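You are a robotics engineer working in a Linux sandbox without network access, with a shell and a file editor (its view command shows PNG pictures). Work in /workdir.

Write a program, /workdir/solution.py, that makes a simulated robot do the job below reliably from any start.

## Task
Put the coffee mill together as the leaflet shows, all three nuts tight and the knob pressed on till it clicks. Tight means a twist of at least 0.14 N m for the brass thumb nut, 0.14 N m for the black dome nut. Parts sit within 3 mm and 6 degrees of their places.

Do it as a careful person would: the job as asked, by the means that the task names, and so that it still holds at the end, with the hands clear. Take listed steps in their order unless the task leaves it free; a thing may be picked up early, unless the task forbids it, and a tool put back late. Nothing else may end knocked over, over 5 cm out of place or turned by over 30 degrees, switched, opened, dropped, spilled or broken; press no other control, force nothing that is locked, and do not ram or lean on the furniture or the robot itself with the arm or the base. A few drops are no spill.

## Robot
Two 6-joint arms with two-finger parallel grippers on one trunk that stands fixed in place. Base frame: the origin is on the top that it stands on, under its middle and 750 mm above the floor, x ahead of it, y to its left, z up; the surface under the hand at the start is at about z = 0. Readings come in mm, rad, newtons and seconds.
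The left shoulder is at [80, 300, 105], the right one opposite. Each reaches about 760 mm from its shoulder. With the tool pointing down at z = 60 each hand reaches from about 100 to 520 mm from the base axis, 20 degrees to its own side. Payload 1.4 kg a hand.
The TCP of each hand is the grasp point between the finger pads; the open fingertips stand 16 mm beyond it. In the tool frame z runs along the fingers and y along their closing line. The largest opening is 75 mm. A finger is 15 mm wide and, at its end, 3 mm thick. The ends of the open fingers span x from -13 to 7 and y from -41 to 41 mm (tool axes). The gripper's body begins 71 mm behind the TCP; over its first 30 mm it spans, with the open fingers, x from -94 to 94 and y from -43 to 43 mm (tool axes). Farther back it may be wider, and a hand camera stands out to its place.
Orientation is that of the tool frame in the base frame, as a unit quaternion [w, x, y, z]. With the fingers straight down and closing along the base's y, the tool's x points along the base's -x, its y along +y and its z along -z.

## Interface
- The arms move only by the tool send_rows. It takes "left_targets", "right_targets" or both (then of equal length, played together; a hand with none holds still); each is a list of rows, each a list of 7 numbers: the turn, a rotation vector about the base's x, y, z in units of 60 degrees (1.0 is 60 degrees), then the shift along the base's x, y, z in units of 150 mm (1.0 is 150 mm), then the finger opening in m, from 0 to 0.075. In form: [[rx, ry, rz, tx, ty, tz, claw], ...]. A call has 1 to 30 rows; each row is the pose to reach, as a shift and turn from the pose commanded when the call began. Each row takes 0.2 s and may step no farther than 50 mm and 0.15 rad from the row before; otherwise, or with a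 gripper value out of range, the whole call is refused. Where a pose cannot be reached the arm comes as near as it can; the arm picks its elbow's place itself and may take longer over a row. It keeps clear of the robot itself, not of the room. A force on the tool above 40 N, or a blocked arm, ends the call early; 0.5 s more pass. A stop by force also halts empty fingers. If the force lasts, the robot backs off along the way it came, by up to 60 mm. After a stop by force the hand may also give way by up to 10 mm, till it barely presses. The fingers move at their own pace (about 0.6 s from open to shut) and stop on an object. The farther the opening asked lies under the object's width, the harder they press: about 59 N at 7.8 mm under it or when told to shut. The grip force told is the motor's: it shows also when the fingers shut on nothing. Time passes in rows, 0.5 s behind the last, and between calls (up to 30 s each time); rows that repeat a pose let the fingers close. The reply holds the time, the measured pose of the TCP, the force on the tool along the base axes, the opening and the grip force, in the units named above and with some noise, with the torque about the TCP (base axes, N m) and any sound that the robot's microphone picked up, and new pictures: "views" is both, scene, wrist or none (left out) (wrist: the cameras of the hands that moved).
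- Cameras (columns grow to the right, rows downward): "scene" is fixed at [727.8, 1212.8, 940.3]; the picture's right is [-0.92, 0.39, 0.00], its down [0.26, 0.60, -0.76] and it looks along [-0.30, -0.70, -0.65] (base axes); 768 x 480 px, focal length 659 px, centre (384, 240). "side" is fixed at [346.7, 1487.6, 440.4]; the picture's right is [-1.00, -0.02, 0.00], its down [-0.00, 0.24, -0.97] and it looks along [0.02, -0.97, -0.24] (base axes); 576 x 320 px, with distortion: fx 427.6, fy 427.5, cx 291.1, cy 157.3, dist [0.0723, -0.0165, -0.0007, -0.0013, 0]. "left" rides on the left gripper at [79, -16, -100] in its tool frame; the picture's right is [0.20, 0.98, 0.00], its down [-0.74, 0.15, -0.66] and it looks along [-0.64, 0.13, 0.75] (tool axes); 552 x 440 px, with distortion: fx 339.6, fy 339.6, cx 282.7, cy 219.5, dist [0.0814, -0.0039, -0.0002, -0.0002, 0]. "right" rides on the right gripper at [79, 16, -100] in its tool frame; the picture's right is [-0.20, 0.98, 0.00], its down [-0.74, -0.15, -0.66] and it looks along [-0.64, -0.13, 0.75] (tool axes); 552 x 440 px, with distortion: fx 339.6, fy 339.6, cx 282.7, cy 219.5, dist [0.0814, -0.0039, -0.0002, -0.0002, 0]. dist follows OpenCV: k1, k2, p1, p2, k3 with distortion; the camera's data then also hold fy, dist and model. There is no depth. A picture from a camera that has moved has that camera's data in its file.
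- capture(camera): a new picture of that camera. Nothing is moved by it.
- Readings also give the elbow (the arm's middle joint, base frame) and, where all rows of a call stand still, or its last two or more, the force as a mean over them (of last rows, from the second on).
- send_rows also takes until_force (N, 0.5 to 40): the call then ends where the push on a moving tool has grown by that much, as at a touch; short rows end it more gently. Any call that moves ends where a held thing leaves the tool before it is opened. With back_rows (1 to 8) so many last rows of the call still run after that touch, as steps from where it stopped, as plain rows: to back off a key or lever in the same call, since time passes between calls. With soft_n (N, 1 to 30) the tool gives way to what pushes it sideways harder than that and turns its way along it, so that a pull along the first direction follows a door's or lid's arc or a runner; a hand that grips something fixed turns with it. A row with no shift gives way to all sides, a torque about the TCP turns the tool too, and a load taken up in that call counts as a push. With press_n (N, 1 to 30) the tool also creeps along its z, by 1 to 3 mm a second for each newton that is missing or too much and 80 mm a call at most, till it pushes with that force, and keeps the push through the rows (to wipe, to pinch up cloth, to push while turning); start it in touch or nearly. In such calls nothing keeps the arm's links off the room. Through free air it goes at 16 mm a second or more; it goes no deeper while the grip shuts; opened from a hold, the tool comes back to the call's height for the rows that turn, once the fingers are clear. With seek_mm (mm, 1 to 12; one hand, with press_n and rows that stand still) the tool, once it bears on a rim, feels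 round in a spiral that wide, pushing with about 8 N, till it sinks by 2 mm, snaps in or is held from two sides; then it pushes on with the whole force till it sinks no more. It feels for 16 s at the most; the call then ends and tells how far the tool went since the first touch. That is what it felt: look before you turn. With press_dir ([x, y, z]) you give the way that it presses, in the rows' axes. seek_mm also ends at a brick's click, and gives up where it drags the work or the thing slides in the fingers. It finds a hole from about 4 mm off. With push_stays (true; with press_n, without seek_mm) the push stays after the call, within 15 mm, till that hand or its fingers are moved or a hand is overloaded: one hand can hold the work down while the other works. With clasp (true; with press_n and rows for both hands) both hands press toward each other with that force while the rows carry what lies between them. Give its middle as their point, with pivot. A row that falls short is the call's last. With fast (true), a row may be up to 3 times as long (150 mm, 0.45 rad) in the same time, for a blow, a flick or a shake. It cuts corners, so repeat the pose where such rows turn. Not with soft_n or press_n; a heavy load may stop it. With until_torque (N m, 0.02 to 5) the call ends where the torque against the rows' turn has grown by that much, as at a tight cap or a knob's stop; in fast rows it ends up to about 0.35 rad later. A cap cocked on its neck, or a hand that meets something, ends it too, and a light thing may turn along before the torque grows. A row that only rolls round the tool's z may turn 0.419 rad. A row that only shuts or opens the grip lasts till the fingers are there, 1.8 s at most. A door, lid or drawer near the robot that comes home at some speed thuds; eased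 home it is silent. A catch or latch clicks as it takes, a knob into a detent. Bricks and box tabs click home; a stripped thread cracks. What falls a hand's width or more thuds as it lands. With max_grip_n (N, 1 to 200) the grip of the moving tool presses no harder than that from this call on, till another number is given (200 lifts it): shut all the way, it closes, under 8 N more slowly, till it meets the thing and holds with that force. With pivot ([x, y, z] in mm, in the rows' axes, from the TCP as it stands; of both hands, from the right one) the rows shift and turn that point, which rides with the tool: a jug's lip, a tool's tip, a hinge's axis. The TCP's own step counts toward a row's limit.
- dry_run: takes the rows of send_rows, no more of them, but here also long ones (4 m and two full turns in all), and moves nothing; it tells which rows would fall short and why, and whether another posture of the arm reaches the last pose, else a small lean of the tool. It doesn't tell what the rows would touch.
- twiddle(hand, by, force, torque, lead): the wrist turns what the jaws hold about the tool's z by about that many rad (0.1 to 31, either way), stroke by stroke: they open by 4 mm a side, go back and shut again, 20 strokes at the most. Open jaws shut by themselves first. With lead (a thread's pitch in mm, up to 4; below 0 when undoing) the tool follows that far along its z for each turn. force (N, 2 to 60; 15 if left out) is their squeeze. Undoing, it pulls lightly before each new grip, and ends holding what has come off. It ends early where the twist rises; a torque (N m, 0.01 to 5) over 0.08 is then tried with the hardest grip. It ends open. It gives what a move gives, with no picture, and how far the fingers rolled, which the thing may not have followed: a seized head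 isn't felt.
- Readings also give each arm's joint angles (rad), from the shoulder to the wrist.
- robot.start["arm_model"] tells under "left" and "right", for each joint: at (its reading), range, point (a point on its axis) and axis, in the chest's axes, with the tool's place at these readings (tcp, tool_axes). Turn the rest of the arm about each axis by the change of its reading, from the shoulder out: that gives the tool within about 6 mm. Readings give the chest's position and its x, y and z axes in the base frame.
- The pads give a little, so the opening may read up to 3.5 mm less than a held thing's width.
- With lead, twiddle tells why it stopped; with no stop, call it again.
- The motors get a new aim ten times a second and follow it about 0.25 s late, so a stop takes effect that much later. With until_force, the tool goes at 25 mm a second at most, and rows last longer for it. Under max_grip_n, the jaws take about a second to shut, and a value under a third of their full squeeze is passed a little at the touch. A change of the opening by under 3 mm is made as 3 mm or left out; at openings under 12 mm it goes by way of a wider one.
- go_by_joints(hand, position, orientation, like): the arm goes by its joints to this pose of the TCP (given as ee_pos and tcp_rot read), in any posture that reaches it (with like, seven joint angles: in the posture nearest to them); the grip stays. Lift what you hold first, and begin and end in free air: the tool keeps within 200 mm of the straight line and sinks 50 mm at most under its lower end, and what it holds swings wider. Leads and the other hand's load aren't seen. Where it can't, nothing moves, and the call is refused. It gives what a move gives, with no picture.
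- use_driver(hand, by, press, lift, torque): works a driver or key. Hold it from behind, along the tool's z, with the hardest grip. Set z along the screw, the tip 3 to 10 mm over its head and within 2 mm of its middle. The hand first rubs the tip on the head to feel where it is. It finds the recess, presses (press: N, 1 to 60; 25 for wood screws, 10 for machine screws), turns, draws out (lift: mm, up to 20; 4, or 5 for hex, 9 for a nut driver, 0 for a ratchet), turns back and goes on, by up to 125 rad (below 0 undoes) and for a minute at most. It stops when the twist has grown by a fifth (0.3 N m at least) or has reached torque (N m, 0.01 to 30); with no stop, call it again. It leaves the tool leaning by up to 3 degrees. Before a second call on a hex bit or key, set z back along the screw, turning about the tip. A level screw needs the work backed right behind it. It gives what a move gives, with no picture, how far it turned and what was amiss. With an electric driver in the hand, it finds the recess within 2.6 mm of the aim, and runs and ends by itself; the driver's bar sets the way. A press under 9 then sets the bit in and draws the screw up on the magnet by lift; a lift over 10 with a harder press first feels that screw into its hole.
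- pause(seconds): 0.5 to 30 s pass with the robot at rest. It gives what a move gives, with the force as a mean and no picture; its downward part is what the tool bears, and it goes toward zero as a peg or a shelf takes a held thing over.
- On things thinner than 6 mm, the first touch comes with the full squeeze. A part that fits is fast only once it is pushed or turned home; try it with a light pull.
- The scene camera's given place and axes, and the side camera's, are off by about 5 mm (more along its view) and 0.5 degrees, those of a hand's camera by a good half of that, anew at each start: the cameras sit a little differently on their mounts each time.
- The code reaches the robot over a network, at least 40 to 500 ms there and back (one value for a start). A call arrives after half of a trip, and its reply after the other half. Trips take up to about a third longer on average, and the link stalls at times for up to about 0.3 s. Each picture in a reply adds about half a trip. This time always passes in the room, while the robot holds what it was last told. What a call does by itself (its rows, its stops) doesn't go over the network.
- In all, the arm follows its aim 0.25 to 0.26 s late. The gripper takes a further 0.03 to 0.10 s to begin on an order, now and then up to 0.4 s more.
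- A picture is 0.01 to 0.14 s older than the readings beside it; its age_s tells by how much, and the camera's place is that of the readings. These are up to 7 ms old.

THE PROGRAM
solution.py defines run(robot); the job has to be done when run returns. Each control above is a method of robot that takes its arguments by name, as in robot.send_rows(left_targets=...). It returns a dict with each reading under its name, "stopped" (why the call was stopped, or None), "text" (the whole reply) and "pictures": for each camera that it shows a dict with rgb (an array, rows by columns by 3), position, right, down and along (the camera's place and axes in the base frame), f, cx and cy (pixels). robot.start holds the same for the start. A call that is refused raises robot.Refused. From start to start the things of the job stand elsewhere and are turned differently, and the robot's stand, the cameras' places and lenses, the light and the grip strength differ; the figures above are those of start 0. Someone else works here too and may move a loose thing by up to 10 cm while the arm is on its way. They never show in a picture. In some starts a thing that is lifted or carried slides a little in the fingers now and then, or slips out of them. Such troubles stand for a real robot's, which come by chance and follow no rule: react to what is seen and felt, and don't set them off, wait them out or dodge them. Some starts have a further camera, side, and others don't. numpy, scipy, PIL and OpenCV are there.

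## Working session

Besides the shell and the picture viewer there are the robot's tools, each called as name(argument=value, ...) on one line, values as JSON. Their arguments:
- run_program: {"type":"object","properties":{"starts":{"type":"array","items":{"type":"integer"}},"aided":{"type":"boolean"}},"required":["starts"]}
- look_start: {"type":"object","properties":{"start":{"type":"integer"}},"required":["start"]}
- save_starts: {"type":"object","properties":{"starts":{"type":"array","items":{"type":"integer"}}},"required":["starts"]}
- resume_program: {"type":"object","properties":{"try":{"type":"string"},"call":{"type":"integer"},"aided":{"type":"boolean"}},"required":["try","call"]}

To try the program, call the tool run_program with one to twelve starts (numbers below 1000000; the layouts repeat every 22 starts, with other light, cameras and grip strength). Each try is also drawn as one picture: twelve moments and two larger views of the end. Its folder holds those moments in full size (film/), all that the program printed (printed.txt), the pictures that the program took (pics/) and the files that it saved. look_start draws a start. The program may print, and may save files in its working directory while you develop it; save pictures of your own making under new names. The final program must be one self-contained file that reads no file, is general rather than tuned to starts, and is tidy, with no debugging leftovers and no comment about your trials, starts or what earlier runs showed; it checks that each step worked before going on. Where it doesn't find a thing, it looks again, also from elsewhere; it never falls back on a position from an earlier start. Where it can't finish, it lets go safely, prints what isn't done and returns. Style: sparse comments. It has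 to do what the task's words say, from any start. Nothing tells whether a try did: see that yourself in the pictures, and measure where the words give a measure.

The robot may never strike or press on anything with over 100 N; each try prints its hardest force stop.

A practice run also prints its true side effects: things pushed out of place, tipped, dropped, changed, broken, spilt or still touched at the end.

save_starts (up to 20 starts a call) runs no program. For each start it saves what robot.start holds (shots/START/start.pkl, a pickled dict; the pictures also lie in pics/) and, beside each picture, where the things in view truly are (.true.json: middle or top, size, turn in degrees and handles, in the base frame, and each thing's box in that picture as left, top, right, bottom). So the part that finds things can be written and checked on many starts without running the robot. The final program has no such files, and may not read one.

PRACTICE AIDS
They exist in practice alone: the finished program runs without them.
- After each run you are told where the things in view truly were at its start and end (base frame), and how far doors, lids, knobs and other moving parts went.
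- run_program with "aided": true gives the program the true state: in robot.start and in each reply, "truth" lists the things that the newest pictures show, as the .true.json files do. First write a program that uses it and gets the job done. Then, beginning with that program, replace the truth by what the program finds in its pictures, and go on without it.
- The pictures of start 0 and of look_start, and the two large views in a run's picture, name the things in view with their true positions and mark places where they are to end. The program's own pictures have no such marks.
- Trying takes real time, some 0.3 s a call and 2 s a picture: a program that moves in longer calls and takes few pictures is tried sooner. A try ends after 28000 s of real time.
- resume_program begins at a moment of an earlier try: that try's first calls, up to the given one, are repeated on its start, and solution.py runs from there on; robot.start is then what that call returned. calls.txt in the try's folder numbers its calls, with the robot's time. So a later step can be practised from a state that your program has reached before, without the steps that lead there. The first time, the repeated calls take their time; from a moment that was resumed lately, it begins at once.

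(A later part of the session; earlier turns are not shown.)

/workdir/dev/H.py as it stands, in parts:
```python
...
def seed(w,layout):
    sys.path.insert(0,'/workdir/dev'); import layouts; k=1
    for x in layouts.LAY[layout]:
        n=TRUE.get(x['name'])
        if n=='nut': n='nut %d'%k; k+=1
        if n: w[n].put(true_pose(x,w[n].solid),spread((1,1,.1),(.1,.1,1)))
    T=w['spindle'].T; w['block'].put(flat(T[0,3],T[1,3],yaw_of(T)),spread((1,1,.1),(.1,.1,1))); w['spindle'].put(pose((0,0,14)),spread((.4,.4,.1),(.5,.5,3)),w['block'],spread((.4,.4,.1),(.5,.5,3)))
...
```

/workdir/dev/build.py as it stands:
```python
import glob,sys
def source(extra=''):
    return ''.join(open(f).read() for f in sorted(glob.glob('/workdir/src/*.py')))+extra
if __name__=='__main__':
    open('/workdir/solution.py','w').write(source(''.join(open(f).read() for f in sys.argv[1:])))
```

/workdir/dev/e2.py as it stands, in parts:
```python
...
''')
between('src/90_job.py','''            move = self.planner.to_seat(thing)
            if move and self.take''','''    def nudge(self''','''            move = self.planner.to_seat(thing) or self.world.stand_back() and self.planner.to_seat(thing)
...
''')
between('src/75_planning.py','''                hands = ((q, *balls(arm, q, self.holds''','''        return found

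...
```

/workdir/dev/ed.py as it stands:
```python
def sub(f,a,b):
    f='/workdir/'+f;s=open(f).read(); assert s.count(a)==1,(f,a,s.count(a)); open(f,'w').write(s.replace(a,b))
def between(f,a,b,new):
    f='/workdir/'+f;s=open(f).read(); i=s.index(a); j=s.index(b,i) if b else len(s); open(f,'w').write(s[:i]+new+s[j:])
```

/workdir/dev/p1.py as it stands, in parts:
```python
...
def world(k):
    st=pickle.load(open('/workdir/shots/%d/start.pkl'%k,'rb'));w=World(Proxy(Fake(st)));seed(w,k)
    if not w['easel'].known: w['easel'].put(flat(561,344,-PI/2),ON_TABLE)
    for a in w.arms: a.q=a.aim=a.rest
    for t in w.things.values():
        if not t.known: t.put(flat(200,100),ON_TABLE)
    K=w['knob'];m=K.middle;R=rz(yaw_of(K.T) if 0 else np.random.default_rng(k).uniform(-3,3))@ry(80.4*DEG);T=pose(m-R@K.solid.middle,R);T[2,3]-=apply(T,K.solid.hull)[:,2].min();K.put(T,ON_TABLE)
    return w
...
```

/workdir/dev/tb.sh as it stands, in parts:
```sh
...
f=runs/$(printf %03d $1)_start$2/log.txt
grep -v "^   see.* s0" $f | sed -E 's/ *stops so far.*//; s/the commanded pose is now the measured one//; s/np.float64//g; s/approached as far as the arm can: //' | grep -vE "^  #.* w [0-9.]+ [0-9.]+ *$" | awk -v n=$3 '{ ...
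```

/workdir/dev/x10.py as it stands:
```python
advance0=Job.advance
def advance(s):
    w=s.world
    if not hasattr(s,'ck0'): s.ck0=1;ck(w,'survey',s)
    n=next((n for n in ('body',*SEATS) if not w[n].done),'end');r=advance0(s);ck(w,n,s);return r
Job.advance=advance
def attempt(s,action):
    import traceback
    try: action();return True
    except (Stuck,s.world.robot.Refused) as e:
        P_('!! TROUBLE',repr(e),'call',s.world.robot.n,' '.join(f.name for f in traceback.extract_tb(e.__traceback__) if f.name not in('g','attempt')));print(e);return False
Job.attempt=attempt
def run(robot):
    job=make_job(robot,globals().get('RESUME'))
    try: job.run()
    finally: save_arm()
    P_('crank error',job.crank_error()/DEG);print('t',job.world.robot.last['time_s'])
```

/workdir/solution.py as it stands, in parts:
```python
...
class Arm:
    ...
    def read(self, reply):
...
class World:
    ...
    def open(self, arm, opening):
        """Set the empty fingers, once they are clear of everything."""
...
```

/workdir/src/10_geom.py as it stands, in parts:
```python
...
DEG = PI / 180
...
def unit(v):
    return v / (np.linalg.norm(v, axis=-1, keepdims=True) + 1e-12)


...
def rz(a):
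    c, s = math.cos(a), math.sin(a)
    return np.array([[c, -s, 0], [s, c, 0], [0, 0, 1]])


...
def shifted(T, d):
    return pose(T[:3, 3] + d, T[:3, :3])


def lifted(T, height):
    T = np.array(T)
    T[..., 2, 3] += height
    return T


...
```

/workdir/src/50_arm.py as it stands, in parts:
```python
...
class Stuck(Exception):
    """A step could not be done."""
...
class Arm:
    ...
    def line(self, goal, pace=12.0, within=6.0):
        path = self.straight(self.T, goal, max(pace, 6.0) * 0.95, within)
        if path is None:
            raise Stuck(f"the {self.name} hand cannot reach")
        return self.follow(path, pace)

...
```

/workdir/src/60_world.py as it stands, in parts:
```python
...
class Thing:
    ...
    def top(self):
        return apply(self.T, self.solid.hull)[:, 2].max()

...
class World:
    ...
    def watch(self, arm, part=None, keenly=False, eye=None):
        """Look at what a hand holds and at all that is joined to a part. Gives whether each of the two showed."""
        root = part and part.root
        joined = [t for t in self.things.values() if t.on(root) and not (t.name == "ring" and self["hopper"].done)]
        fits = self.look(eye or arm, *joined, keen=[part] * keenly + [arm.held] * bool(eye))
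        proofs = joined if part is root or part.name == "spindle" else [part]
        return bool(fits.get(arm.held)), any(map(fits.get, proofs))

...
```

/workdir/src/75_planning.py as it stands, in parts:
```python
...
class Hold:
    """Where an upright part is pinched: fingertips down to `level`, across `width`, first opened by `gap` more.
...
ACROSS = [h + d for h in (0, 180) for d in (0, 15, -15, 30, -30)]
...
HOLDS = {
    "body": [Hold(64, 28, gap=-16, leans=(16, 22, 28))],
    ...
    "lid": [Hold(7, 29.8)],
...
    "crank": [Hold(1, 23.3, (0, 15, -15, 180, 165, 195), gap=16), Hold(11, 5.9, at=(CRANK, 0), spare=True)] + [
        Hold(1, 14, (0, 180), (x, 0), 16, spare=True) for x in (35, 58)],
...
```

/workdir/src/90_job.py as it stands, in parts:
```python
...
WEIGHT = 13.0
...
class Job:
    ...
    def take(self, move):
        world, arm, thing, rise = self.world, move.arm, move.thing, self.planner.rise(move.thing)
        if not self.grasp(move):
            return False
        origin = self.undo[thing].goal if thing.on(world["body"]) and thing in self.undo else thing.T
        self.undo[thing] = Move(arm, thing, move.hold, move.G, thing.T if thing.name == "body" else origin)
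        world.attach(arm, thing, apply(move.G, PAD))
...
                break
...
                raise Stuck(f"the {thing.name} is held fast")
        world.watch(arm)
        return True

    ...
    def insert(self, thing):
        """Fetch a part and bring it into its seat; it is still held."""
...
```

```bash
cd /workdir; grep -v "^   see" runs/056_start354/log.txt | sed -E 's/ *stops so far.*//; s/np.float64//g; s/  +/ /g; s/left hand out of reach, approached as far as the arm can: //' | cut -c1-240 | head -30
```

```text
== CK survey call 462 t 991.6 real 8
 to_seat wheel left w39 lean36 q[-2.38 0.28 2.28 1.2 0.07 -0.11]
 #483 send t1016 n8 l [0.5, 217.4, 33.5] F [-0.6, -0.4, -2.6] T [-0.05, 0.06, -0.02] w 38.1 59.6 row 4 (row 4: the arm would meet the robot's body; short by 4.0 mm and 0.0 rad)
!! TROUBLE Stuck('the wheel is held fast') call 484 work <lambda> advance advance fit insert fetch take
 #485 send t1018 n5 l [0.1, 216.3, 34.5] F [0.7, -0.1, -3.3] T [-0.07, 0.08, 0.0] w 38.1 59.8 row 2 (row 2: the arm would meet the robot's body; short by 5.0 mm and 0.0 rad)
 #487 send t1020 n5 l [-6.0, 214.1, 51.1] F [-1.1, -1.9, -1.7] T [-0.04, 0.06, 0.0] w 38.1 59.7 row 4 (row 4: the arm would meet the robot's body; short by 12.0 mm and 0.07 rad)
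 truth wheel [0.0, 228.0, 5.0] -63.0 0 [0.0, 10.0] est-true [-4.1 -2.2 -0.2] yaw 0.3 tilt 0.0
 put ('wheel', array([ 2.1, 0.8, -0. , -0. , -0. , -0.1]), None)
 to_seat none wheel
 stand_back (False, [(1.1), (-0.5)])
 stand_back (True, [(0.86), (-0.5)])
 to_spot none wheel
 lose ('LOST', 'wheel', array([ -4., 226., 5.]))
!! TROUBLE Stuck('the wheel is out of reach') call 867 work <lambda> advance advance fit insert fetch rearrange
 note ('wheel', 'worth 0.65', array([ -4., 226., 5.]), 'yaw 2 tilt 0', (array([-4., -2., -0.]), -63.0, 0))
 to_seat none wheel
 stand_back (True, [(1.1), (-0.5)])
 to_seat none wheel
 stand_back (True, [(0.86), (-0.5)])
 to_spot none wheel
 lose ('LOST', 'wheel', array([ -4., 226., 5.]))
!! TROUBLE Stuck('the wheel is out of reach') call 1044 work <lambda> advance advance fit insert fetch rearrange
 note ('wheel', 'worth 0.65', array([ -4., 226., 5.]), 'yaw 3 tilt 0', (array([-4., -2., -0.]), -63.0, 0))
 to_seat none wheel
 stand_back (True, [(1.1), (-0.5)])
 to_seat none wheel
 stand_back (True, [(0.85), (-0.5)])
 to_spot none wheel
 lose ('LOST', 'wheel', array([ -4., 226., 5.]))
!! TROUBLE Stuck('the wheel is out of reach') call 1493 work <lambda> advance advance fit insert fetch rearrange
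```

```bash
cd /workdir && cat > /tmp/e5.py <<'EOF'
import sys; sys.path.insert(0,'/workdir/dev')
from ed import *
between('src/90_job.py','        start, arm.load, arm.heard = arm.T, WEIGHT','        world.watch(arm)\n        return True','''        top, arm.load = lifted(arm.T, rise), WEIGHT * (thing.name == "body")
        outward = unit((top[:3, 3] - arm.base[:3, 3]) * (1, 1, 0))
        for aside in (0, 8, 18, -8):
            arm.heard = ""
            if arm.line(shifted(top, aside * outward), 8, 15):
                break
            if "would meet" not in arm.heard:
                raise Stuck(f"the {thing.name} is held fast")
''')
sub('src/75_planning.py','''    "wheel": [Hold(1.5, 39, range(0, 360, 5), leans=range(-60, 61, 6))],
''','''    "wheel": [Hold(1.5, 39, range(0, 360, 5), leans=STEEP)] + [
        Hold(1.5, 39, (a, a + 180), 4 * rz(a * DEG)[:2, 0], leans=STEEP, spare=True) for a in range(0, 360, 5)],
''')
sub('src/75_planning.py','''HOLDS = {''','''STEEP = range(-60, 61, 6)
HOLDS = {''')
EOF
grep -n "cramped = \"would" src/90_job.py && python /tmp/e5.py; sed -n 45,66p src/90_job.py; python dev/build.py dev/H.py dev/F0.py dev/x10.py dev/r1.py dev/r354.py
```

```text
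57:        cramped = "would meet" in arm.heard and arm.T[2, 3] > start[2, 3] + rise - 30
        world.rise(arm, rise)
        return False

    def take(self, move):
        world, arm, thing, rise = self.world, move.arm, move.thing, self.planner.rise(move.thing)
        if not self.grasp(move):
            return False
        origin = self.undo[thing].goal if thing.on(world["body"]) and thing in self.undo else thing.T
        self.undo[thing] = Move(arm, thing, move.hold, move.G, thing.T if thing.name == "body" else origin)
        world.attach(arm, thing, apply(move.G, PAD))
        top, arm.load = lifted(arm.T, rise), WEIGHT * (thing.name == "body")
        outward = unit((top[:3, 3] - arm.base[:3, 3]) * (1, 1, 0))
        for aside in (0, 8, 18, -8):
            arm.heard = ""
            if arm.line(shifted(top, aside * outward), 8, 15):
                break
            if "would meet" not in arm.heard:
                raise Stuck(f"the {thing.name} is held fast")
        world.watch(arm)
        return True

    def put(self, move):
```

resume_program(try="052_start354", call=458, aided=true)

```text
start 354: the program ran to its end; ended at 1070 s after 51 calls; force stops 0; side effects: none; picture: runs/057_start354/film.png
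truly, at the start (base frame, mm): coffee mill body middle [387.0, 228.0, 47.0], turned -42.0 degrees; grounds drawer middle [258.0, 473.0, 21.0], turned -17.0 degrees; ring burr middle [96.0, 101.0, 11.0], turned -137.0 degrees; burr spindle middle [240.0, 168.0, 63.0], turned -126.0 degrees; copper hopper middle [669.0, 577.0, 23.0], turned 126.0 degrees; hopper lid middle [173.0, -49.0, 7.0], turned 123.0 degrees; grind wheel middle [-3.0, 228.0, 5.0], turned -61.0 degrees; steel crank middle [116.0, 407.0, 12.0], turned 155.0 degrees; brass thumb nut middle [480.0, 448.0, 8.0], turned -71.0 degrees; brass thumb nut middle [701.0, 433.0, 8.0], turned -168.0 degrees; black dome nut middle [313.0, 142.0, 10.0], turned -20.0 degrees; crank knob middle [508.0, 295.0, 13.0], turned 133.0 degrees; leaflet middle [598.0, 88.0, 133.0], turned -128.0 degrees; spindle block middle [240.0, 168.0, 7.0], turned -126.0 degrees
truly, at the end (base frame, mm): coffee mill body middle [409.0, 216.0, 47.0], turned -136.0 degrees; grounds drawer middle [389.0, 235.0, 31.0], turned -136.0 degrees; burr spindle middle [408.0, 216.0, 111.0], turned -140.0 degrees; copper hopper middle [408.0, 216.0, 99.0], turned 44.0 degrees; hopper lid middle [408.0, 216.0, 129.0], turned 174.0 degrees; grind wheel middle [409.0, 215.0, 141.0], turned -175.0 degrees; steel crank middle [116.0, 407.0, 12.0], turned 155.0 degrees; brass thumb nut middle [407.0, 144.0, 89.0], turned -179.0 degrees; brass thumb nut middle [409.0, 288.0, 89.0], turned -137.0 degrees; black dome nut middle [313.0, 142.0, 10.0], turned -20.0 degrees; crank knob middle [508.0, 295.0, 13.0], turned 133.0 degrees
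Not in place: crank, dome, knob
t 1069.5
```

```bash
cd /workdir; grep -v "^   see" runs/057_start354/log.txt | sed -E 's/ *stops so far.*//; s/np.float64//g; s/  +/ /g; s/left hand out of reach, approached as far as the arm can: //' | cut -c1-240 | head -30
```

```text
== CK survey call 462 t 991.5 real 6
 to_seat wheel left w39 lean36 q[-2.38 0.28 2.28 1.2 0.07 -0.11]
 #483 send t1019 n8 l [0.1, 218.0, 32.4] F [0.2, 0.3, -1.7] T [-0.05, -0.01, -0.01] w 38.2 59.8 row 4 (row 4: the arm would meet the robot's body; short by 4.0 mm and 0.0 rad)
 #485 send t1021 n6 l [-2.1, 215.2, 37.5] F [0.2, 0.1, -1.6] T [-0.04, 0.02, 0.02] w 38.2 59.5 row 3 (row 3: the arm would meet the robot's body; short by 6.0 mm and 0.0 rad)
 truth wheel [-9.0, 219.0, 44.0] -62.0 1 [39.0, 50.0] est-true [-3.5 -3.6 -0.1] yaw 0.8 tilt 0.9
 take (True, 'wheel', 38.2, 'level 4.3/1.5', 'call', 488, 't', 1023.5, None)
 sink 26.5 [-1. 0.3 23.4 -0.1 0. 0. ] F[ 1.4 -0.1 -1.2]
 sink 13.9 [-0.6 1.6 16.4 0.7 0. 0.1] F[1.5 0.4 2.9]
 rub (18.4, True, array([-2.7, -2.8, 6.7, -2.4, 0.3, -0.1]))
 sink 5.5 [-1.5 -2.2 0.7 -0.6 -0. -0.1] F[ 2. -0.4 0.4]
 sink -4.0 [ 0.5 0.2 0.2 0.7 -0.7 -0.2] F[1.8 1.8 2.5]
 truth wheel [409.0, 215.0, 141.0] -175.0 0 [136.0, 146.0] est-true [-1.7 1.1 -0.2] yaw -124.4 tilt 1.0
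 seated (True, 'wheel', array([ 0.08, -0.49, -0.04]), 'tilt 0.2', None)
== CK wheel call 507 t 1060.3 real 111
crank error 69.35980278837727
```

```bash
cd /workdir && rm -rf /tmp/src_058 && cp -r src /tmp/src_058 && python dev/build.py dev/H.py dev/F0.py dev/x10.py && python -c "import ast;ast.parse(open('solution.py').read())"
```

```text
(no output)
```

run_program(starts=[364,365,366,367,368,369,370,371,372,373,376,379])

```text
start 364: the program ran to its end; ended at 1559 s after 723 calls; force stops 0; side effects: none; picture: runs/058_start364/film.png
truly, at the start (base frame, mm): coffee mill body middle [245.0, 439.0, 47.0], turned -119.0 degrees; grounds drawer middle [271.0, 737.0, 21.0], turned -67.0 degrees; ring burr middle [348.0, 287.0, 11.0], turned 57.0 degrees; burr spindle middle [249.0, 263.0, 63.0], turned -120.0 degrees; copper hopper middle [64.0, 713.0, 23.0], turned 178.0 degrees; hopper lid middle [327.0, 47.0, 7.0], turned 90.0 degrees; grind wheel middle [226.0, -32.0, 5.0], turned 38.0 degrees; steel crank middle [123.0, 195.0, 12.0], turned 91.0 degrees; brass thumb nut middle [297.0, 628.0, 8.0], turned 61.0 degrees; brass thumb nut middle [185.0, 866.0, 8.0], turned 13.0 degrees; black dome nut middle [100.0, 430.0, 10.0], turned -42.0 degrees; crank knob middle [307.0, 918.0, 13.0], turned 110.0 degrees; leaflet middle [534.0, 280.0, 133.0], turned -81.0 degrees; ring shelf middle [341.0, -270.0, 6.0], turned -90.0 degrees; wooden pillar middle [228.0, -280.0, 60.0], turned -90.0 degrees; wooden pillar middle [228.0, -330.0, 60.0], turned -90.0 degrees
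truly, at the end (base frame, mm): coffee mill body middle [236.0, 102.0, 47.0], turned 89.0 degrees; grounds drawer middle [264.0, 101.0, 31.0], turned 89.0 degrees; burr spindle middle [237.0, 103.0, 111.0], turned -17.0 degrees; copper hopper middle [237.0, 102.0, 99.0], turned 90.0 degrees; hopper lid middle [237.0, 103.0, 129.0], turned 101.0 degrees; grind wheel middle [237.0, 103.0, 141.0], turned 36.0 degrees; steel crank middle [238.0, 145.0, 157.0], turned 88.0 degrees; brass thumb nut middle [288.0, 50.0, 89.0], turned -31.0 degrees; brass thumb nut middle [187.0, 153.0, 89.0], turned -156.0 degrees; black dome nut middle [237.0, 104.0, 164.0], turned -97.0 degrees; crank knob middle [240.0, 190.0, 172.0], turned -21.0 degrees; wooden pillar middle [228.0, -380.0, 60.0], turned -90.0 degrees; valve needle middle [202.0, -428.0, 62.0], turned -90.0 degrees; wooden pillar middle [176.0, -380.0, 60.0], turned -90.0 degrees; wooden pillar middle [228.0, -330.0, 60.0], turned -90.0 degrees; wooden pillar middle [176.0, -330.0, 60.0], turned -90.0 degrees
The mill is put together.
t 1558.5

start 365: the program ran to its end; ended at 1662 s after 732 calls; force stops 0; side effects: none; picture: runs/058_start365/film.png
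truly, at the start (base frame, mm): coffee mill body middle [359.0, 165.0, 47.0], turned 138.0 degrees; grounds drawer middle [451.0, 418.0, 21.0], turned -135.0 degrees; ring burr middle [271.0, 394.0, 11.0], turned -57.0 degrees; burr spindle middle [174.0, 114.0, 63.0], turned -126.0 degrees; copper hopper middle [728.0, 454.0, 23.0], turned 95.0 degrees; hopper lid middle [111.0, -146.0, 7.0], turned 147.0 degrees; grind wheel middle [52.0, 167.0, 5.0], turned 155.0 degrees; steel crank middle [285.0, 305.0, 12.0], turned -123.0 degrees; brass thumb nut middle [550.0, 283.0, 8.0], turned -158.0 degrees; brass thumb nut middle [411.0, 314.0, 8.0], turned 56.0 degrees; black dome nut middle [134.0, -21.0, 10.0], turned -20.0 degrees; crank knob middle [347.0, 482.0, 13.0], turned -150.0 degrees; leaflet middle [530.0, 9.0, 133.0], turned -138.0 degrees; spindle block middle [174.0, 114.0, 7.0], turned -126.0 degrees
truly, at the end (base frame, mm): coffee mill body middle [342.0, 160.0, 47.0], turned 120.0 degrees; grounds drawer middle [366.0, 174.0, 31.0], turned 120.0 degrees; ring burr middle [342.0, 161.0, 73.0], turned -60.0 degrees; burr spindle middle [342.0, 161.0, 111.0], turned -74.0 degrees; copper hopper middle [342.0, 160.0, 99.0], turned 120.0 degrees; hopper lid middle [342.0, 161.0, 129.0], turned -161.0 degrees; grind wheel middle [342.0, 161.0, 141.0], turned 77.0 degrees; steel crank middle [321.0, 197.0, 158.0], turned 121.0 degrees; brass thumb nut middle [412.0, 142.0, 89.0], turned 154.0 degrees; brass thumb nut middle [273.0, 180.0, 89.0], turned 35.0 degrees; black dome nut middle [342.0, 161.0, 164.0], turned -139.0 degrees; crank knob middle [299.0, 235.0, 174.0], turned 142.0 degrees
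The mill is put together.
t 1662.1

start 366: the program ran to its end; ended at 1445 s after 701 calls; force stops 0; side effects: none; picture: runs/058_start366/film.png
truly, at the start (base frame, mm): coffee mill body middle [294.0, 462.0, 47.0], turned 84.0 degrees; grounds drawer middle [106.0, 494.0, 21.0], turned 87.0 degrees; ring burr middle [185.0, 250.0, 11.0], turned 69.0 degrees; burr spindle middle [175.0, 137.0, 63.0], turned -71.0 degrees; copper hopper middle [97.0, 740.0, 23.0], turned 60.0 degrees; hopper lid middle [319.0, 67.0, 7.0], turned -176.0 degrees; grind wheel middle [151.0, -95.0, 5.0], turned -119.0 degrees; steel crank middle [359.0, -110.0, 12.0], turned -170.0 degrees; brass thumb nut middle [262.0, 691.0, 8.0], turned 31.0 degrees; brass thumb nut middle [287.0, 346.0, 8.0], turned 8.0 degrees; black dome nut middle [103.0, 147.0, 10.0], turned -88.0 degrees; crank knob middle [397.0, 627.0, 13.0], turned 3.0 degrees; leaflet middle [530.0, 362.0, 133.0], turned -97.0 degrees; ring shelf middle [341.0, -370.0, 6.0], turned -90.0 degrees; wooden pillar middle [228.0, -380.0, 60.0], turned -90.0 degrees; wooden pillar middle [228.0, -430.0, 60.0], turned -90.0 degrees
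truly, at the end (base frame, mm): coffee mill body middle [311.0, 195.0, 47.0], turned -1.0 degrees; grounds drawer middle [311.0, 167.0, 31.0], turned -1.0 degrees; ring burr middle [311.0, 194.0, 73.0], turned -1.0 degrees; copper hopper middle [310.0, 194.0, 99.0], turned -1.0 degrees; hopper lid middle [311.0, 194.0, 129.0], turned -161.0 degrees; grind wheel middle [311.0, 194.0, 141.0], turned -60.0 degrees; steel crank middle [353.0, 194.0, 158.0], turned 0.0 degrees; brass thumb nut middle [259.0, 144.0, 89.0], turned -146.0 degrees; black dome nut middle [312.0, 194.0, 164.0], turned -95.0 degrees; crank knob middle [397.0, 194.0, 173.0], turned -107.0 degrees; wooden pillar middle [228.0, -380.0, 60.0], turned -90.0 degrees; wooden pillar middle [228.0, -430.0, 60.0], turned -90.0 degrees; wooden pillar middle [176.0, -380.0, 60.0], turned -90.0 degrees; wooden pillar middle [176.0, -430.0, 60.0], turned -90.0 degrees; wooden pillar middle [228.0, -480.0, 60.0], turned -90.0 degrees; wooden pillar middle [176.0, -480.0, 60.0], turned -90.0 degrees
The mill is put together.
t 1444.8

start 367: the program ran to its end; ended at 1702 s after 1168 calls; force stops 0; side effects: none; picture: runs/058_start367/film.png
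truly, at the start (base frame, mm): coffee mill body middle [176.0, 16.0, 47.0], turned -41.0 degrees; grounds drawer middle [233.0, 262.0, 21.0], turned -95.0 degrees; ring burr middle [172.0, -436.0, 11.0], turned -177.0 degrees; burr spindle middle [141.0, -161.0, 63.0], turned -61.0 degrees; copper hopper middle [199.0, 414.0, 23.0], turned 1.0 degrees; hopper lid middle [192.0, -281.0, 7.0], turned 148.0 degrees; grind wheel middle [378.0, -404.0, 5.0], turned -16.0 degrees; steel crank middle [294.0, -125.0, 12.0], turned -166.0 degrees; brass thumb nut middle [421.0, 480.0, 8.0], turned 94.0 degrees; brass thumb nut middle [357.0, 9.0, 8.0], turned 121.0 degrees; black dome nut middle [332.0, -185.0, 10.0], turned 94.0 degrees; crank knob middle [327.0, 145.0, 13.0], turned -6.0 degrees; leaflet middle [530.0, 94.0, 133.0], turned -95.0 degrees; spindle block middle [141.0, -161.0, 7.0], turned -61.0 degrees; ring shelf middle [218.0, -565.0, 6.0], turned -90.0 degrees; ring shelf middle [341.0, -670.0, 6.0], turned -90.0 degrees
truly, at the end (base frame, mm): coffee mill body middle [192.0, 38.0, 47.0], turned -121.0 degrees; grounds drawer middle [168.0, 52.0, 31.0], turned -121.0 degrees; ring burr middle [191.0, 38.0, 73.0], turned -122.0 degrees; burr spindle middle [191.0, 38.0, 111.0], turned -46.0 degrees; copper hopper middle [191.0, 39.0, 99.0], turned -121.0 degrees; hopper lid middle [191.0, 38.0, 129.0], turned 167.0 degrees; grind wheel middle [191.0, 38.0, 141.0], turned 64.0 degrees; steel crank middle [170.0, 2.0, 158.0], turned -121.0 degrees; brass thumb nut middle [174.0, 109.0, 89.0], turned -87.0 degrees; brass thumb nut middle [208.0, -31.0, 89.0], turned 95.0 degrees; black dome nut middle [191.0, 37.0, 164.0], turned -49.0 degrees;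 crank knob middle [147.0, -36.0, 173.0], turned 22.0 degrees; ring shelf middle [218.0, -565.0, 6.0], turned -90.0 degrees; spindle block middle [140.0, -162.0, 7.0], turned -61.0 degrees; ring shelf middle [341.0, -670.0, 6.0], turned -90.0 degrees
the dome is not in its place
The mill is put together.
t 1701.7

start 368: the program ran to its end; ended at 1455 s after 693 calls; force stops 0; side effects: none; picture: runs/058_start368/film.png
truly, at the start (base frame, mm): coffee mill body middle [381.0, 154.0, 47.0], turned 3.0 degrees; grounds drawer middle [208.0, 355.0, 21.0], turned 70.0 degrees; ring burr middle [151.0, -32.0, 11.0], turned 94.0 degrees; burr spindle middle [161.0, 174.0, 63.0], turned -146.0 degrees; copper hopper middle [450.0, 548.0, 23.0], turned -180.0 degrees; hopper lid middle [107.0, -145.0, 7.0], turned 38.0 degrees; grind wheel middle [24.0, 139.0, 5.0], turned 6.0 degrees; steel crank middle [216.0, 56.0, 12.0], turned -63.0 degrees; brass thumb nut middle [414.0, 302.0, 8.0], turned -122.0 degrees; brass thumb nut middle [668.0, 327.0, 8.0], turned -3.0 degrees; black dome nut middle [99.0, 53.0, 10.0], turned 51.0 degrees; crank knob middle [369.0, 369.0, 13.0], turned -130.0 degrees; spindle block middle [161.0, 174.0, 7.0], turned -146.0 degrees; leaflet middle [499.0, -77.0, 133.0], turned -132.0 degrees; ring shelf middle [-92.0, -361.0, 6.0], turned -135.0 degrees
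truly, at the end (base frame, mm): coffee mill body middle [368.0, 150.0, 47.0], turned -15.0 degrees; grounds drawer middle [360.0, 123.0, 31.0], turned -15.0 degrees; ring burr middle [367.0, 149.0, 73.0], turned 165.0 degrees; burr spindle middle [369.0, 148.0, 111.0], turned 162.0 degrees; copper hopper middle [368.0, 148.0, 99.0], turned 165.0 degrees; hopper lid middle [368.0, 148.0, 129.0], turned 102.0 degrees; grind wheel middle [369.0, 148.0, 141.0], turned 124.0 degrees; steel crank middle [409.0, 137.0, 158.0], turned -16.0 degrees; brass thumb nut middle [431.0, 185.0, 89.0], turned -142.0 degrees; brass thumb nut middle [306.0, 113.0, 89.0], turned -21.0 degrees; black dome nut middle [369.0, 148.0, 165.0], turned -43.0 degrees; crank knob middle [451.0, 125.0, 174.0], turned 145.0 degrees
The mill is put together.
t 1455.3

start 369: the program ran to its end; ended at 1503 s after 739 calls; force stops 0; side effects: none; picture: runs/058_start369/film.png
truly, at the start (base frame, mm): coffee mill body middle [224.0, 350.0, 47.0], turned 90.0 degrees; grounds drawer middle [202.0, 500.0, 21.0], turned -87.0 degrees; ring burr middle [370.0, 282.0, 11.0], turned -8.0 degrees; burr spindle middle [279.0, 173.0, 63.0], turned -90.0 degrees; copper hopper middle [226.0, 821.0, 23.0], turned 65.0 degrees; hopper lid middle [388.0, 14.0, 7.0], turned -3.0 degrees; grind wheel middle [111.0, 164.0, 5.0], turned -124.0 degrees; steel crank middle [215.0, 34.0, 12.0], turned 19.0 degrees; brass thumb nut middle [392.0, 626.0, 8.0], turned 160.0 degrees; brass thumb nut middle [-1.0, 459.0, 8.0], turned 147.0 degrees; black dome nut middle [210.0, 94.0, 10.0], turned 92.0 degrees; crank knob middle [46.0, 593.0, 13.0], turned -12.0 degrees; ring shelf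 middle [341.0, -320.0, 6.0], turned -90.0 degrees; leaflet middle [535.0, 379.0, 133.0], turned -91.0 degrees; wooden pillar middle [228.0, -330.0, 60.0], turned -90.0 degrees; wooden pillar middle [228.0, -380.0, 60.0], turned -90.0 degrees
truly, at the end (base frame, mm): coffee mill body middle [329.0, 309.0, 47.0], turned 180.0 degrees; grounds drawer middle [329.0, 337.0, 31.0], turned 180.0 degrees; ring burr middle [329.0, 310.0, 73.0], turned 0.0 degrees; burr spindle middle [329.0, 311.0, 111.0], turned -104.0 degrees; copper hopper middle [329.0, 311.0, 99.0], turned 0.0 degrees; hopper lid middle [329.0, 311.0, 129.0], turned 43.0 degrees; grind wheel middle [328.0, 311.0, 141.0], turned 3.0 degrees; steel crank middle [287.0, 311.0, 158.0], turned -179.0 degrees; brass thumb nut middle [380.0, 361.0, 89.0], turned 134.0 degrees; brass thumb nut middle [277.0, 260.0, 89.0], turned 11.0 degrees; black dome nut middle [328.0, 311.0, 164.0], turned -13.0 degrees; crank knob middle [243.0, 310.0, 174.0], turned -173.0 degrees; wooden pillar middle [228.0, -430.0, 60.0], turned -90.0 degrees; wooden pillar middle [228.0, -380.0, 60.0], turned -90.0 degrees; wooden pillar middle [176.0, -430.0, 60.0], turned -90.0 degrees; wooden pillar middle [176.0, -380.0, 60.0], turned -90.0 degrees
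the wheel slipped out of the fingers
The mill is put together.
t 1502.7

start 370: the program ran to its end; ended at 2396 s after 892 calls; force stops 0; side effects: none; picture: runs/058_start370/film.png
truly, at the start (base frame, mm): coffee mill body middle [132.0, 522.0, 47.0], turned -161.0 degrees; grounds drawer middle [184.0, 702.0, 21.0], turned -81.0 degrees; ring burr middle [281.0, 521.0, 11.0], turned -158.0 degrees; burr spindle middle [260.0, 303.0, 63.0], turned -72.0 degrees; copper hopper middle [69.0, 902.0, 23.0], turned -37.0 degrees; hopper lid middle [401.0, 232.0, 7.0], turned -59.0 degrees; grind wheel middle [130.0, 60.0, 5.0], turned 107.0 degrees; steel crank middle [365.0, 50.0, 12.0], turned 161.0 degrees; brass thumb nut middle [355.0, 563.0, 8.0], turned -143.0 degrees; brass thumb nut middle [305.0, 738.0, 8.0], turned 41.0 degrees; black dome nut middle [290.0, 207.0, 10.0], turned -149.0 degrees; crank knob middle [362.0, 708.0, 13.0], turned 29.0 degrees; spindle block middle [260.0, 303.0, 7.0], turned -72.0 degrees; wooden pillar middle [228.0, -280.0, 60.0], turned -90.0 degrees; ring shelf middle [341.0, -170.0, 6.0], turned -90.0 degrees; wooden pillar middle [228.0, -230.0, 60.0], turned -90.0 degrees
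truly, at the end (base frame, mm): coffee mill body middle [205.0, 119.0, 47.0], turned 6.0 degrees; grounds drawer middle [208.0, 91.0, 31.0], turned 6.0 degrees; ring burr middle [281.0, 521.0, 11.0], turned -158.0 degrees; burr spindle middle [260.0, 303.0, 63.0], turned -72.0 degrees; copper hopper middle [69.0, 902.0, 23.0], turned -37.0 degrees; hopper lid middle [401.0, 232.0, 7.0], turned -59.0 degrees; grind wheel middle [57.0, 122.0, 5.0], turned 133.0 degrees; steel crank middle [365.0, 50.0, 12.0], turned 161.0 degrees; brass thumb nut middle [355.0, 563.0, 8.0], turned -143.0 degrees; brass thumb nut middle [305.0, 738.0, 8.0], turned 41.0 degrees; black dome nut middle [290.0, 207.0, 10.0], turned -149.0 degrees; crank knob middle [362.0, 708.0, 13.0], turned 29.0 degrees; wooden pillar middle [228.0, -280.0, 60.0], turned -90.0 degrees; wooden pillar middle [176.0, -280.0, 60.0], turned -90.0 degrees; wooden pillar middle [228.0, -230.0, 60.0], turned -90.0 degrees; wooden pillar middle [176.0, -230.0, 60.0], turned -90.0 degrees
the drawer is not in its place
the drawer is not in its place
not found: drawer
not found: drawer
not found: drawer
not found: drawer
not found: drawer
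not found: drawer
Not in place: drawer, ring, spindle, hopper, nut 1, nut 2, lid, wheel, crank, dome, knob
t 2396.4

start 371: the program ran to its end; ended at 1993 s after 901 calls; force stops 0; side effects: none; picture: runs/058_start371/film.png
truly, at the start (base frame, mm): coffee mill body middle [360.0, 249.0, 47.0], turned -149.0 degrees; grounds drawer middle [362.0, 473.0, 21.0], turned -48.0 degrees; ring burr middle [140.0, 53.0, 11.0], turned 121.0 degrees; burr spindle middle [268.0, 92.0, 63.0], turned -171.0 degrees; copper hopper middle [687.0, 371.0, 23.0], turned 24.0 degrees; hopper lid middle [141.0, -99.0, 7.0], turned -148.0 degrees; grind wheel middle [81.0, 102.0, 5.0], turned -17.0 degrees; steel crank middle [169.0, 343.0, 12.0], turned 176.0 degrees; brass thumb nut middle [544.0, 531.0, 8.0], turned -171.0 degrees; brass thumb nut middle [561.0, 330.0, 8.0], turned -29.0 degrees; black dome nut middle [-34.0, 125.0, 10.0], turned -109.0 degrees; crank knob middle [797.0, 528.0, 13.0], turned -25.0 degrees; leaflet middle [513.0, 63.0, 133.0], turned -140.0 degrees; spindle block middle [268.0, 92.0, 7.0], turned -171.0 degrees
truly, at the end (base frame, mm): coffee mill body middle [360.0, 249.0, 47.0], turned -150.0 degrees; grounds drawer middle [345.0, 275.0, 31.0], turned -151.0 degrees; ring burr middle [359.0, 249.0, 73.0], turned -150.0 degrees; burr spindle middle [360.0, 250.0, 111.0], turned 30.0 degrees; copper hopper middle [360.0, 250.0, 99.0], turned 30.0 degrees; hopper lid middle [360.0, 250.0, 129.0], turned -84.0 degrees; grind wheel middle [360.0, 249.0, 141.0], turned 28.0 degrees; steel crank middle [324.0, 228.0, 158.0], turned -149.0 degrees; brass thumb nut middle [378.0, 319.0, 89.0], turned -149.0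 degrees; brass thumb nut middle [341.0, 180.0, 89.0], turned -127.0 degrees; black dome nut middle [359.0, 249.0, 165.0], turned 5.0 degrees; crank knob middle [286.0, 205.0, 173.0], turned -88.0 degrees
The mill is put together.
t 1993.3

start 372: the program ran to its end; ended at 1549 s after 728 calls; force stops 0; side effects: none; picture: runs/058_start372/film.png
truly, at the start (base frame, mm): coffee mill body middle [315.0, 393.0, 47.0], turned -85.0 degrees; grounds drawer middle [118.0, 612.0, 21.0], turned 105.0 degrees; ring burr middle [145.0, 418.0, 11.0], turned 8.0 degrees; burr spindle middle [191.0, 220.0, 63.0], turned -96.0 degrees; copper hopper middle [203.0, 823.0, 23.0], turned 98.0 degrees; hopper lid middle [115.0, 81.0, 7.0], turned -93.0 degrees; grind wheel middle [133.0, -25.0, 5.0], turned 103.0 degrees; steel crank middle [321.0, 242.0, 12.0], turned -99.0 degrees; brass thumb nut middle [312.0, 871.0, 8.0], turned 175.0 degrees; brass thumb nut middle [234.0, 582.0, 8.0], turned -1.0 degrees; black dome nut middle [326.0, -10.0, 10.0], turned -155.0 degrees; crank knob middle [351.0, 621.0, 13.0], turned -65.0 degrees; ring shelf middle [341.0, -270.0, 6.0], turned -90.0 degrees; wooden pillar middle [228.0, -280.0, 60.0], turned -90.0 degrees; wooden pillar middle [228.0, -330.0, 60.0], turned -90.0 degrees; wooden pillar middle [228.0, -380.0, 60.0], turned -90.0 degrees
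truly, at the end (base frame, mm): coffee mill body middle [335.0, 234.0, 47.0], turned -16.0 degrees; grounds drawer middle [328.0, 207.0, 31.0], turned -16.0 degrees; ring burr middle [335.0, 233.0, 73.0], turned -16.0 degrees; burr spindle middle [335.0, 232.0, 111.0], turned -122.0 degrees; copper hopper middle [334.0, 232.0, 99.0], turned -16.0 degrees; hopper lid middle [335.0, 232.0, 129.0], turned -51.0 degrees; grind wheel middle [335.0, 232.0, 141.0], turned 164.0 degrees; steel crank middle [375.0, 220.0, 158.0], turned -17.0 degrees; brass thumb nut middle [272.0, 198.0, 89.0], turned 87.0 degrees; brass thumb nut middle [398.0, 268.0, 89.0], turned -92.0 degrees; black dome nut middle [336.0, 232.0, 164.0], turned 59.0 degrees; crank knob middle [417.0, 207.0, 173.0], turned 141.0 degrees; wooden pillar middle [228.0, -380.0, 60.0], turned -90.0 degrees; valve needle middle [202.0, -428.0, 62.0], turned -90.0 degrees; wooden pillar middle [176.0, -380.0, 60.0], turned -90.0 degrees; wooden pillar middle [228.0, -330.0, 60.0], turned -90.0 degrees
The mill is put together.
t 1549.4

start 373: the program ran to its end; ended at 1948 s after 798 calls; force stops 0; side effects: none; picture: runs/058_start373/film.png
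truly, at the start (base frame, mm): coffee mill body middle [395.0, 213.0, 47.0], turned 124.0 degrees; grounds drawer middle [423.0, 462.0, 21.0], turned -57.0 degrees; ring burr middle [210.0, 377.0, 11.0], turned 74.0 degrees; burr spindle middle [187.0, 202.0, 63.0], turned -104.0 degrees; copper hopper middle [541.0, 617.0, 23.0], turned 113.0 degrees; hopper lid middle [37.0, 131.0, 7.0], turned 140.0 degrees; grind wheel middle [193.0, -112.0, 5.0], turned -175.0 degrees; steel crank middle [245.0, 50.0, 12.0], turned 174.0 degrees; brass thumb nut middle [535.0, 288.0, 8.0], turned -147.0 degrees; brass thumb nut middle [614.0, 528.0, 8.0], turned 119.0 degrees; black dome nut middle [234.0, 281.0, 10.0], turned -159.0 degrees; crank knob middle [685.0, 349.0, 13.0], turned 177.0 degrees; spindle block middle [187.0, 202.0, 7.0], turned -104.0 degrees; leaflet middle [509.0, -3.0, 133.0], turned -133.0 degrees; ring shelf middle [-92.0, -290.0, 6.0], turned -135.0 degrees
truly, at the end (base frame, mm): coffee mill body middle [394.0, 213.0, 47.0], turned 124.0 degrees; grounds drawer middle [418.0, 228.0, 31.0], turned 124.0 degrees; ring burr middle [395.0, 213.0, 73.0], turned -56.0 degrees; burr spindle middle [395.0, 214.0, 111.0], turned -69.0 degrees; copper hopper middle [395.0, 213.0, 99.0], turned -56.0 degrees; hopper lid middle [395.0, 214.0, 129.0], turned -173.0 degrees; grind wheel middle [394.0, 214.0, 141.0], turned -124.0 degrees; steel crank middle [370.0, 248.0, 158.0], turned 126.0 degrees; brass thumb nut middle [324.0, 227.0, 89.0], turned -135.0 degrees; brass thumb nut middle [466.0, 200.0, 89.0], turned 60.0 degrees; black dome nut middle [394.0, 215.0, 164.0], turned -11.0 degrees; crank knob middle [345.0, 284.0, 173.0], turned 147.0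 degrees
The mill is put together.
t 1947.8

start 376: the program ran to its end; ended at 1711 s after 764 calls; force stops 0; side effects: none; picture: runs/058_start376/film.png
truly, at the start (base frame, mm): coffee mill body middle [387.0, 228.0, 47.0], turned -42.0 degrees; grounds drawer middle [258.0, 473.0, 21.0], turned -17.0 degrees; ring burr middle [96.0, 101.0, 11.0], turned -137.0 degrees; burr spindle middle [240.0, 168.0, 63.0], turned -126.0 degrees; copper hopper middle [669.0, 577.0, 23.0], turned 126.0 degrees; hopper lid middle [173.0, -49.0, 7.0], turned 123.0 degrees; grind wheel middle [-3.0, 228.0, 5.0], turned -61.0 degrees; steel crank middle [116.0, 407.0, 12.0], turned 155.0 degrees; brass thumb nut middle [480.0, 448.0, 8.0], turned -71.0 degrees; brass thumb nut middle [701.0, 433.0, 8.0], turned -168.0 degrees; black dome nut middle [313.0, 142.0, 10.0], turned -20.0 degrees; crank knob middle [508.0, 295.0, 13.0], turned 133.0 degrees; leaflet middle [598.0, 88.0, 133.0], turned -128.0 degrees; spindle block middle [240.0, 168.0, 7.0], turned -126.0 degrees
truly, at the end (base frame, mm): coffee mill body middle [408.0, 214.0, 47.0], turned -150.0 degrees; grounds drawer middle [394.0, 239.0, 31.0], turned -150.0 degrees; ring burr middle [407.0, 216.0, 73.0], turned -150.0 degrees; burr spindle middle [406.0, 216.0, 111.0], turned 105.0 degrees; copper hopper middle [407.0, 216.0, 99.0], turned 30.0 degrees; hopper lid middle [406.0, 216.0, 129.0], turned 168.0 degrees; grind wheel middle [406.0, 216.0, 141.0], turned -118.0 degrees; steel crank middle [370.0, 195.0, 158.0], turned -150.0 degrees; brass thumb nut middle [426.0, 285.0, 89.0], turned -57.0 degrees; brass thumb nut middle [388.0, 146.0, 89.0], turned 58.0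 degrees; black dome nut middle [405.0, 215.0, 164.0], turned 1.0 degrees; crank knob middle [332.0, 172.0, 173.0], turned 175.0 degrees
The mill is put together.
t 1711.2

start 379: the program ran to its end; ended at 1467 s after 721 calls; force stops 0; side effects: none; picture: runs/058_start379/film.png
truly, at the start (base frame, mm): coffee mill body middle [393.0, 152.0, 47.0], turned -143.0 degrees; grounds drawer middle [319.0, 458.0, 21.0], turned 116.0 degrees; ring burr middle [102.0, -103.0, 11.0], turned -5.0 degrees; burr spindle middle [218.0, 76.0, 63.0], turned -130.0 degrees; copper hopper middle [224.0, 269.0, 23.0], turned 130.0 degrees; hopper lid middle [293.0, -22.0, 7.0], turned -5.0 degrees; grind wheel middle [182.0, -76.0, 5.0], turned 122.0 degrees; steel crank middle [101.0, 142.0, 12.0], turned 3.0 degrees; brass thumb nut middle [499.0, 273.0, 8.0], turned -97.0 degrees; brass thumb nut middle [596.0, 464.0, 8.0], turned -30.0 degrees; black dome nut middle [-35.0, -71.0, 10.0], turned -3.0 degrees; crank knob middle [618.0, 370.0, 13.0], turned 105.0 degrees; spindle block middle [218.0, 76.0, 7.0], turned -130.0 degrees; leaflet middle [550.0, -15.0, 133.0], turned -134.0 degrees; ring shelf middle [-92.0, -361.0, 6.0], turned -135.0 degrees
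truly, at the end (base frame, mm): coffee mill body middle [393.0, 152.0, 47.0], turned -144.0 degrees; grounds drawer middle [376.0, 174.0, 31.0], turned -143.0 degrees; ring burr middle [393.0, 153.0, 73.0], turned 37.0 degrees; burr spindle middle [392.0, 152.0, 111.0], turned 112.0 degrees; copper hopper middle [393.0, 153.0, 99.0], turned -144.0 degrees; hopper lid middle [393.0, 152.0, 129.0], turned 26.0 degrees; grind wheel middle [392.0, 152.0, 141.0], turned 173.0 degrees; steel crank middle [359.0, 127.0, 158.0], turned -143.0 degrees; brass thumb nut middle [403.0, 224.0, 89.0], turned -34.0 degrees; brass thumb nut middle [382.0, 82.0, 89.0], turned -68.0 degrees; black dome nut middle [391.0, 152.0, 164.0], turned 81.0 degrees; crank knob middle [324.0, 100.0, 173.0], turned 121.0 degrees
The mill is put together.
t 1466.8
```

```bash
cd /workdir; ls runs | tail -15; wc -l src/*.py; cat dev/ev.sh dev/lg.sh dev/tb.sh; cat runs/058_start370/printed.txt | head -60
```

```text
055_start354
056_start354
057_start354
058_start364
058_start365
058_start366
058_start367
058_start368
058_start369
058_start370
058_start371
058_start372
058_start373
058_start376
058_start379
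   146 src/10_geom.py
   182 src/20_solids.py
    88 src/25_parts.py
   220 src/30_vision.py
    82 src/40_belief.py
   284 src/50_arm.py
   480 src/60_world.py
   188 src/70_search.py
   528 src/75_planning.py
   257 src/78_finder.py
   239 src/80_handling.py
   447 src/90_job.py
  3141 total
#!/bin/bash
# ev.sh run start from-pattern n
grep -E "LOST|note|NOTHING|recognise|follow_up|TROUBLE|to_seat|to_spot|nudging|take|put|seated|CK|press|ACROSS|swing|in_seat|peck|rub|force|choose_site" /workdir/runs/$(printf %03d $1)_start$2/log.txt | sed 's/np.float64//g; s/array//g; s/, None//; s/work advance advance//; s/  */ /g' | cut -c1-${5:-135} | sed -n "/$3/,\$p" | head -${4:-30}
#!/bin/bash
# lg.sh run start n [all]
f=runs/$(printf %03d $1)_start$2/log.txt
if [ -n "$4" ]; then sed '/^Traceback/,$d' $f; else sed '/^Traceback/,$d' $f | grep -v "^   see.* s0"; fi | cut -c1-200 | tail -${3:-20}
sed -n '/^Traceback/,$p' $f | grep -E "^  File|Stuck|Error|Slipped" | sed -E 's/.*in //' | grep -v "^g$" | tr '\n' ' '; echo
#!/bin/bash
# tb.sh run start n-th-trouble lines-before
f=runs/$(printf %03d $1)_start$2/log.txt
grep -v "^   see.* s0" $f | sed -E 's/ *stops so far.*//; s/the commanded pose is now the measured one//; s/np.float64//g; s/approached as far as the arm can: //' | grep -vE "^  #.* w [0-9.]+ [0-9.]+ *$" | awk -v n=$3 '{print} /^!! TROUBLE/{k++; if(k==n) exit}' | tail -${4:-8} | cut -c1-${5:-250}
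the drawer is not in its place
the drawer is not in its place
not found: drawer
not found: drawer
not found: drawer
not found: drawer
not found: drawer
not found: drawer
Not in place: drawer, ring, spindle, hopper, nut 1, nut 2, lid, wheel, crank, dome, knob
t 2396.4
```

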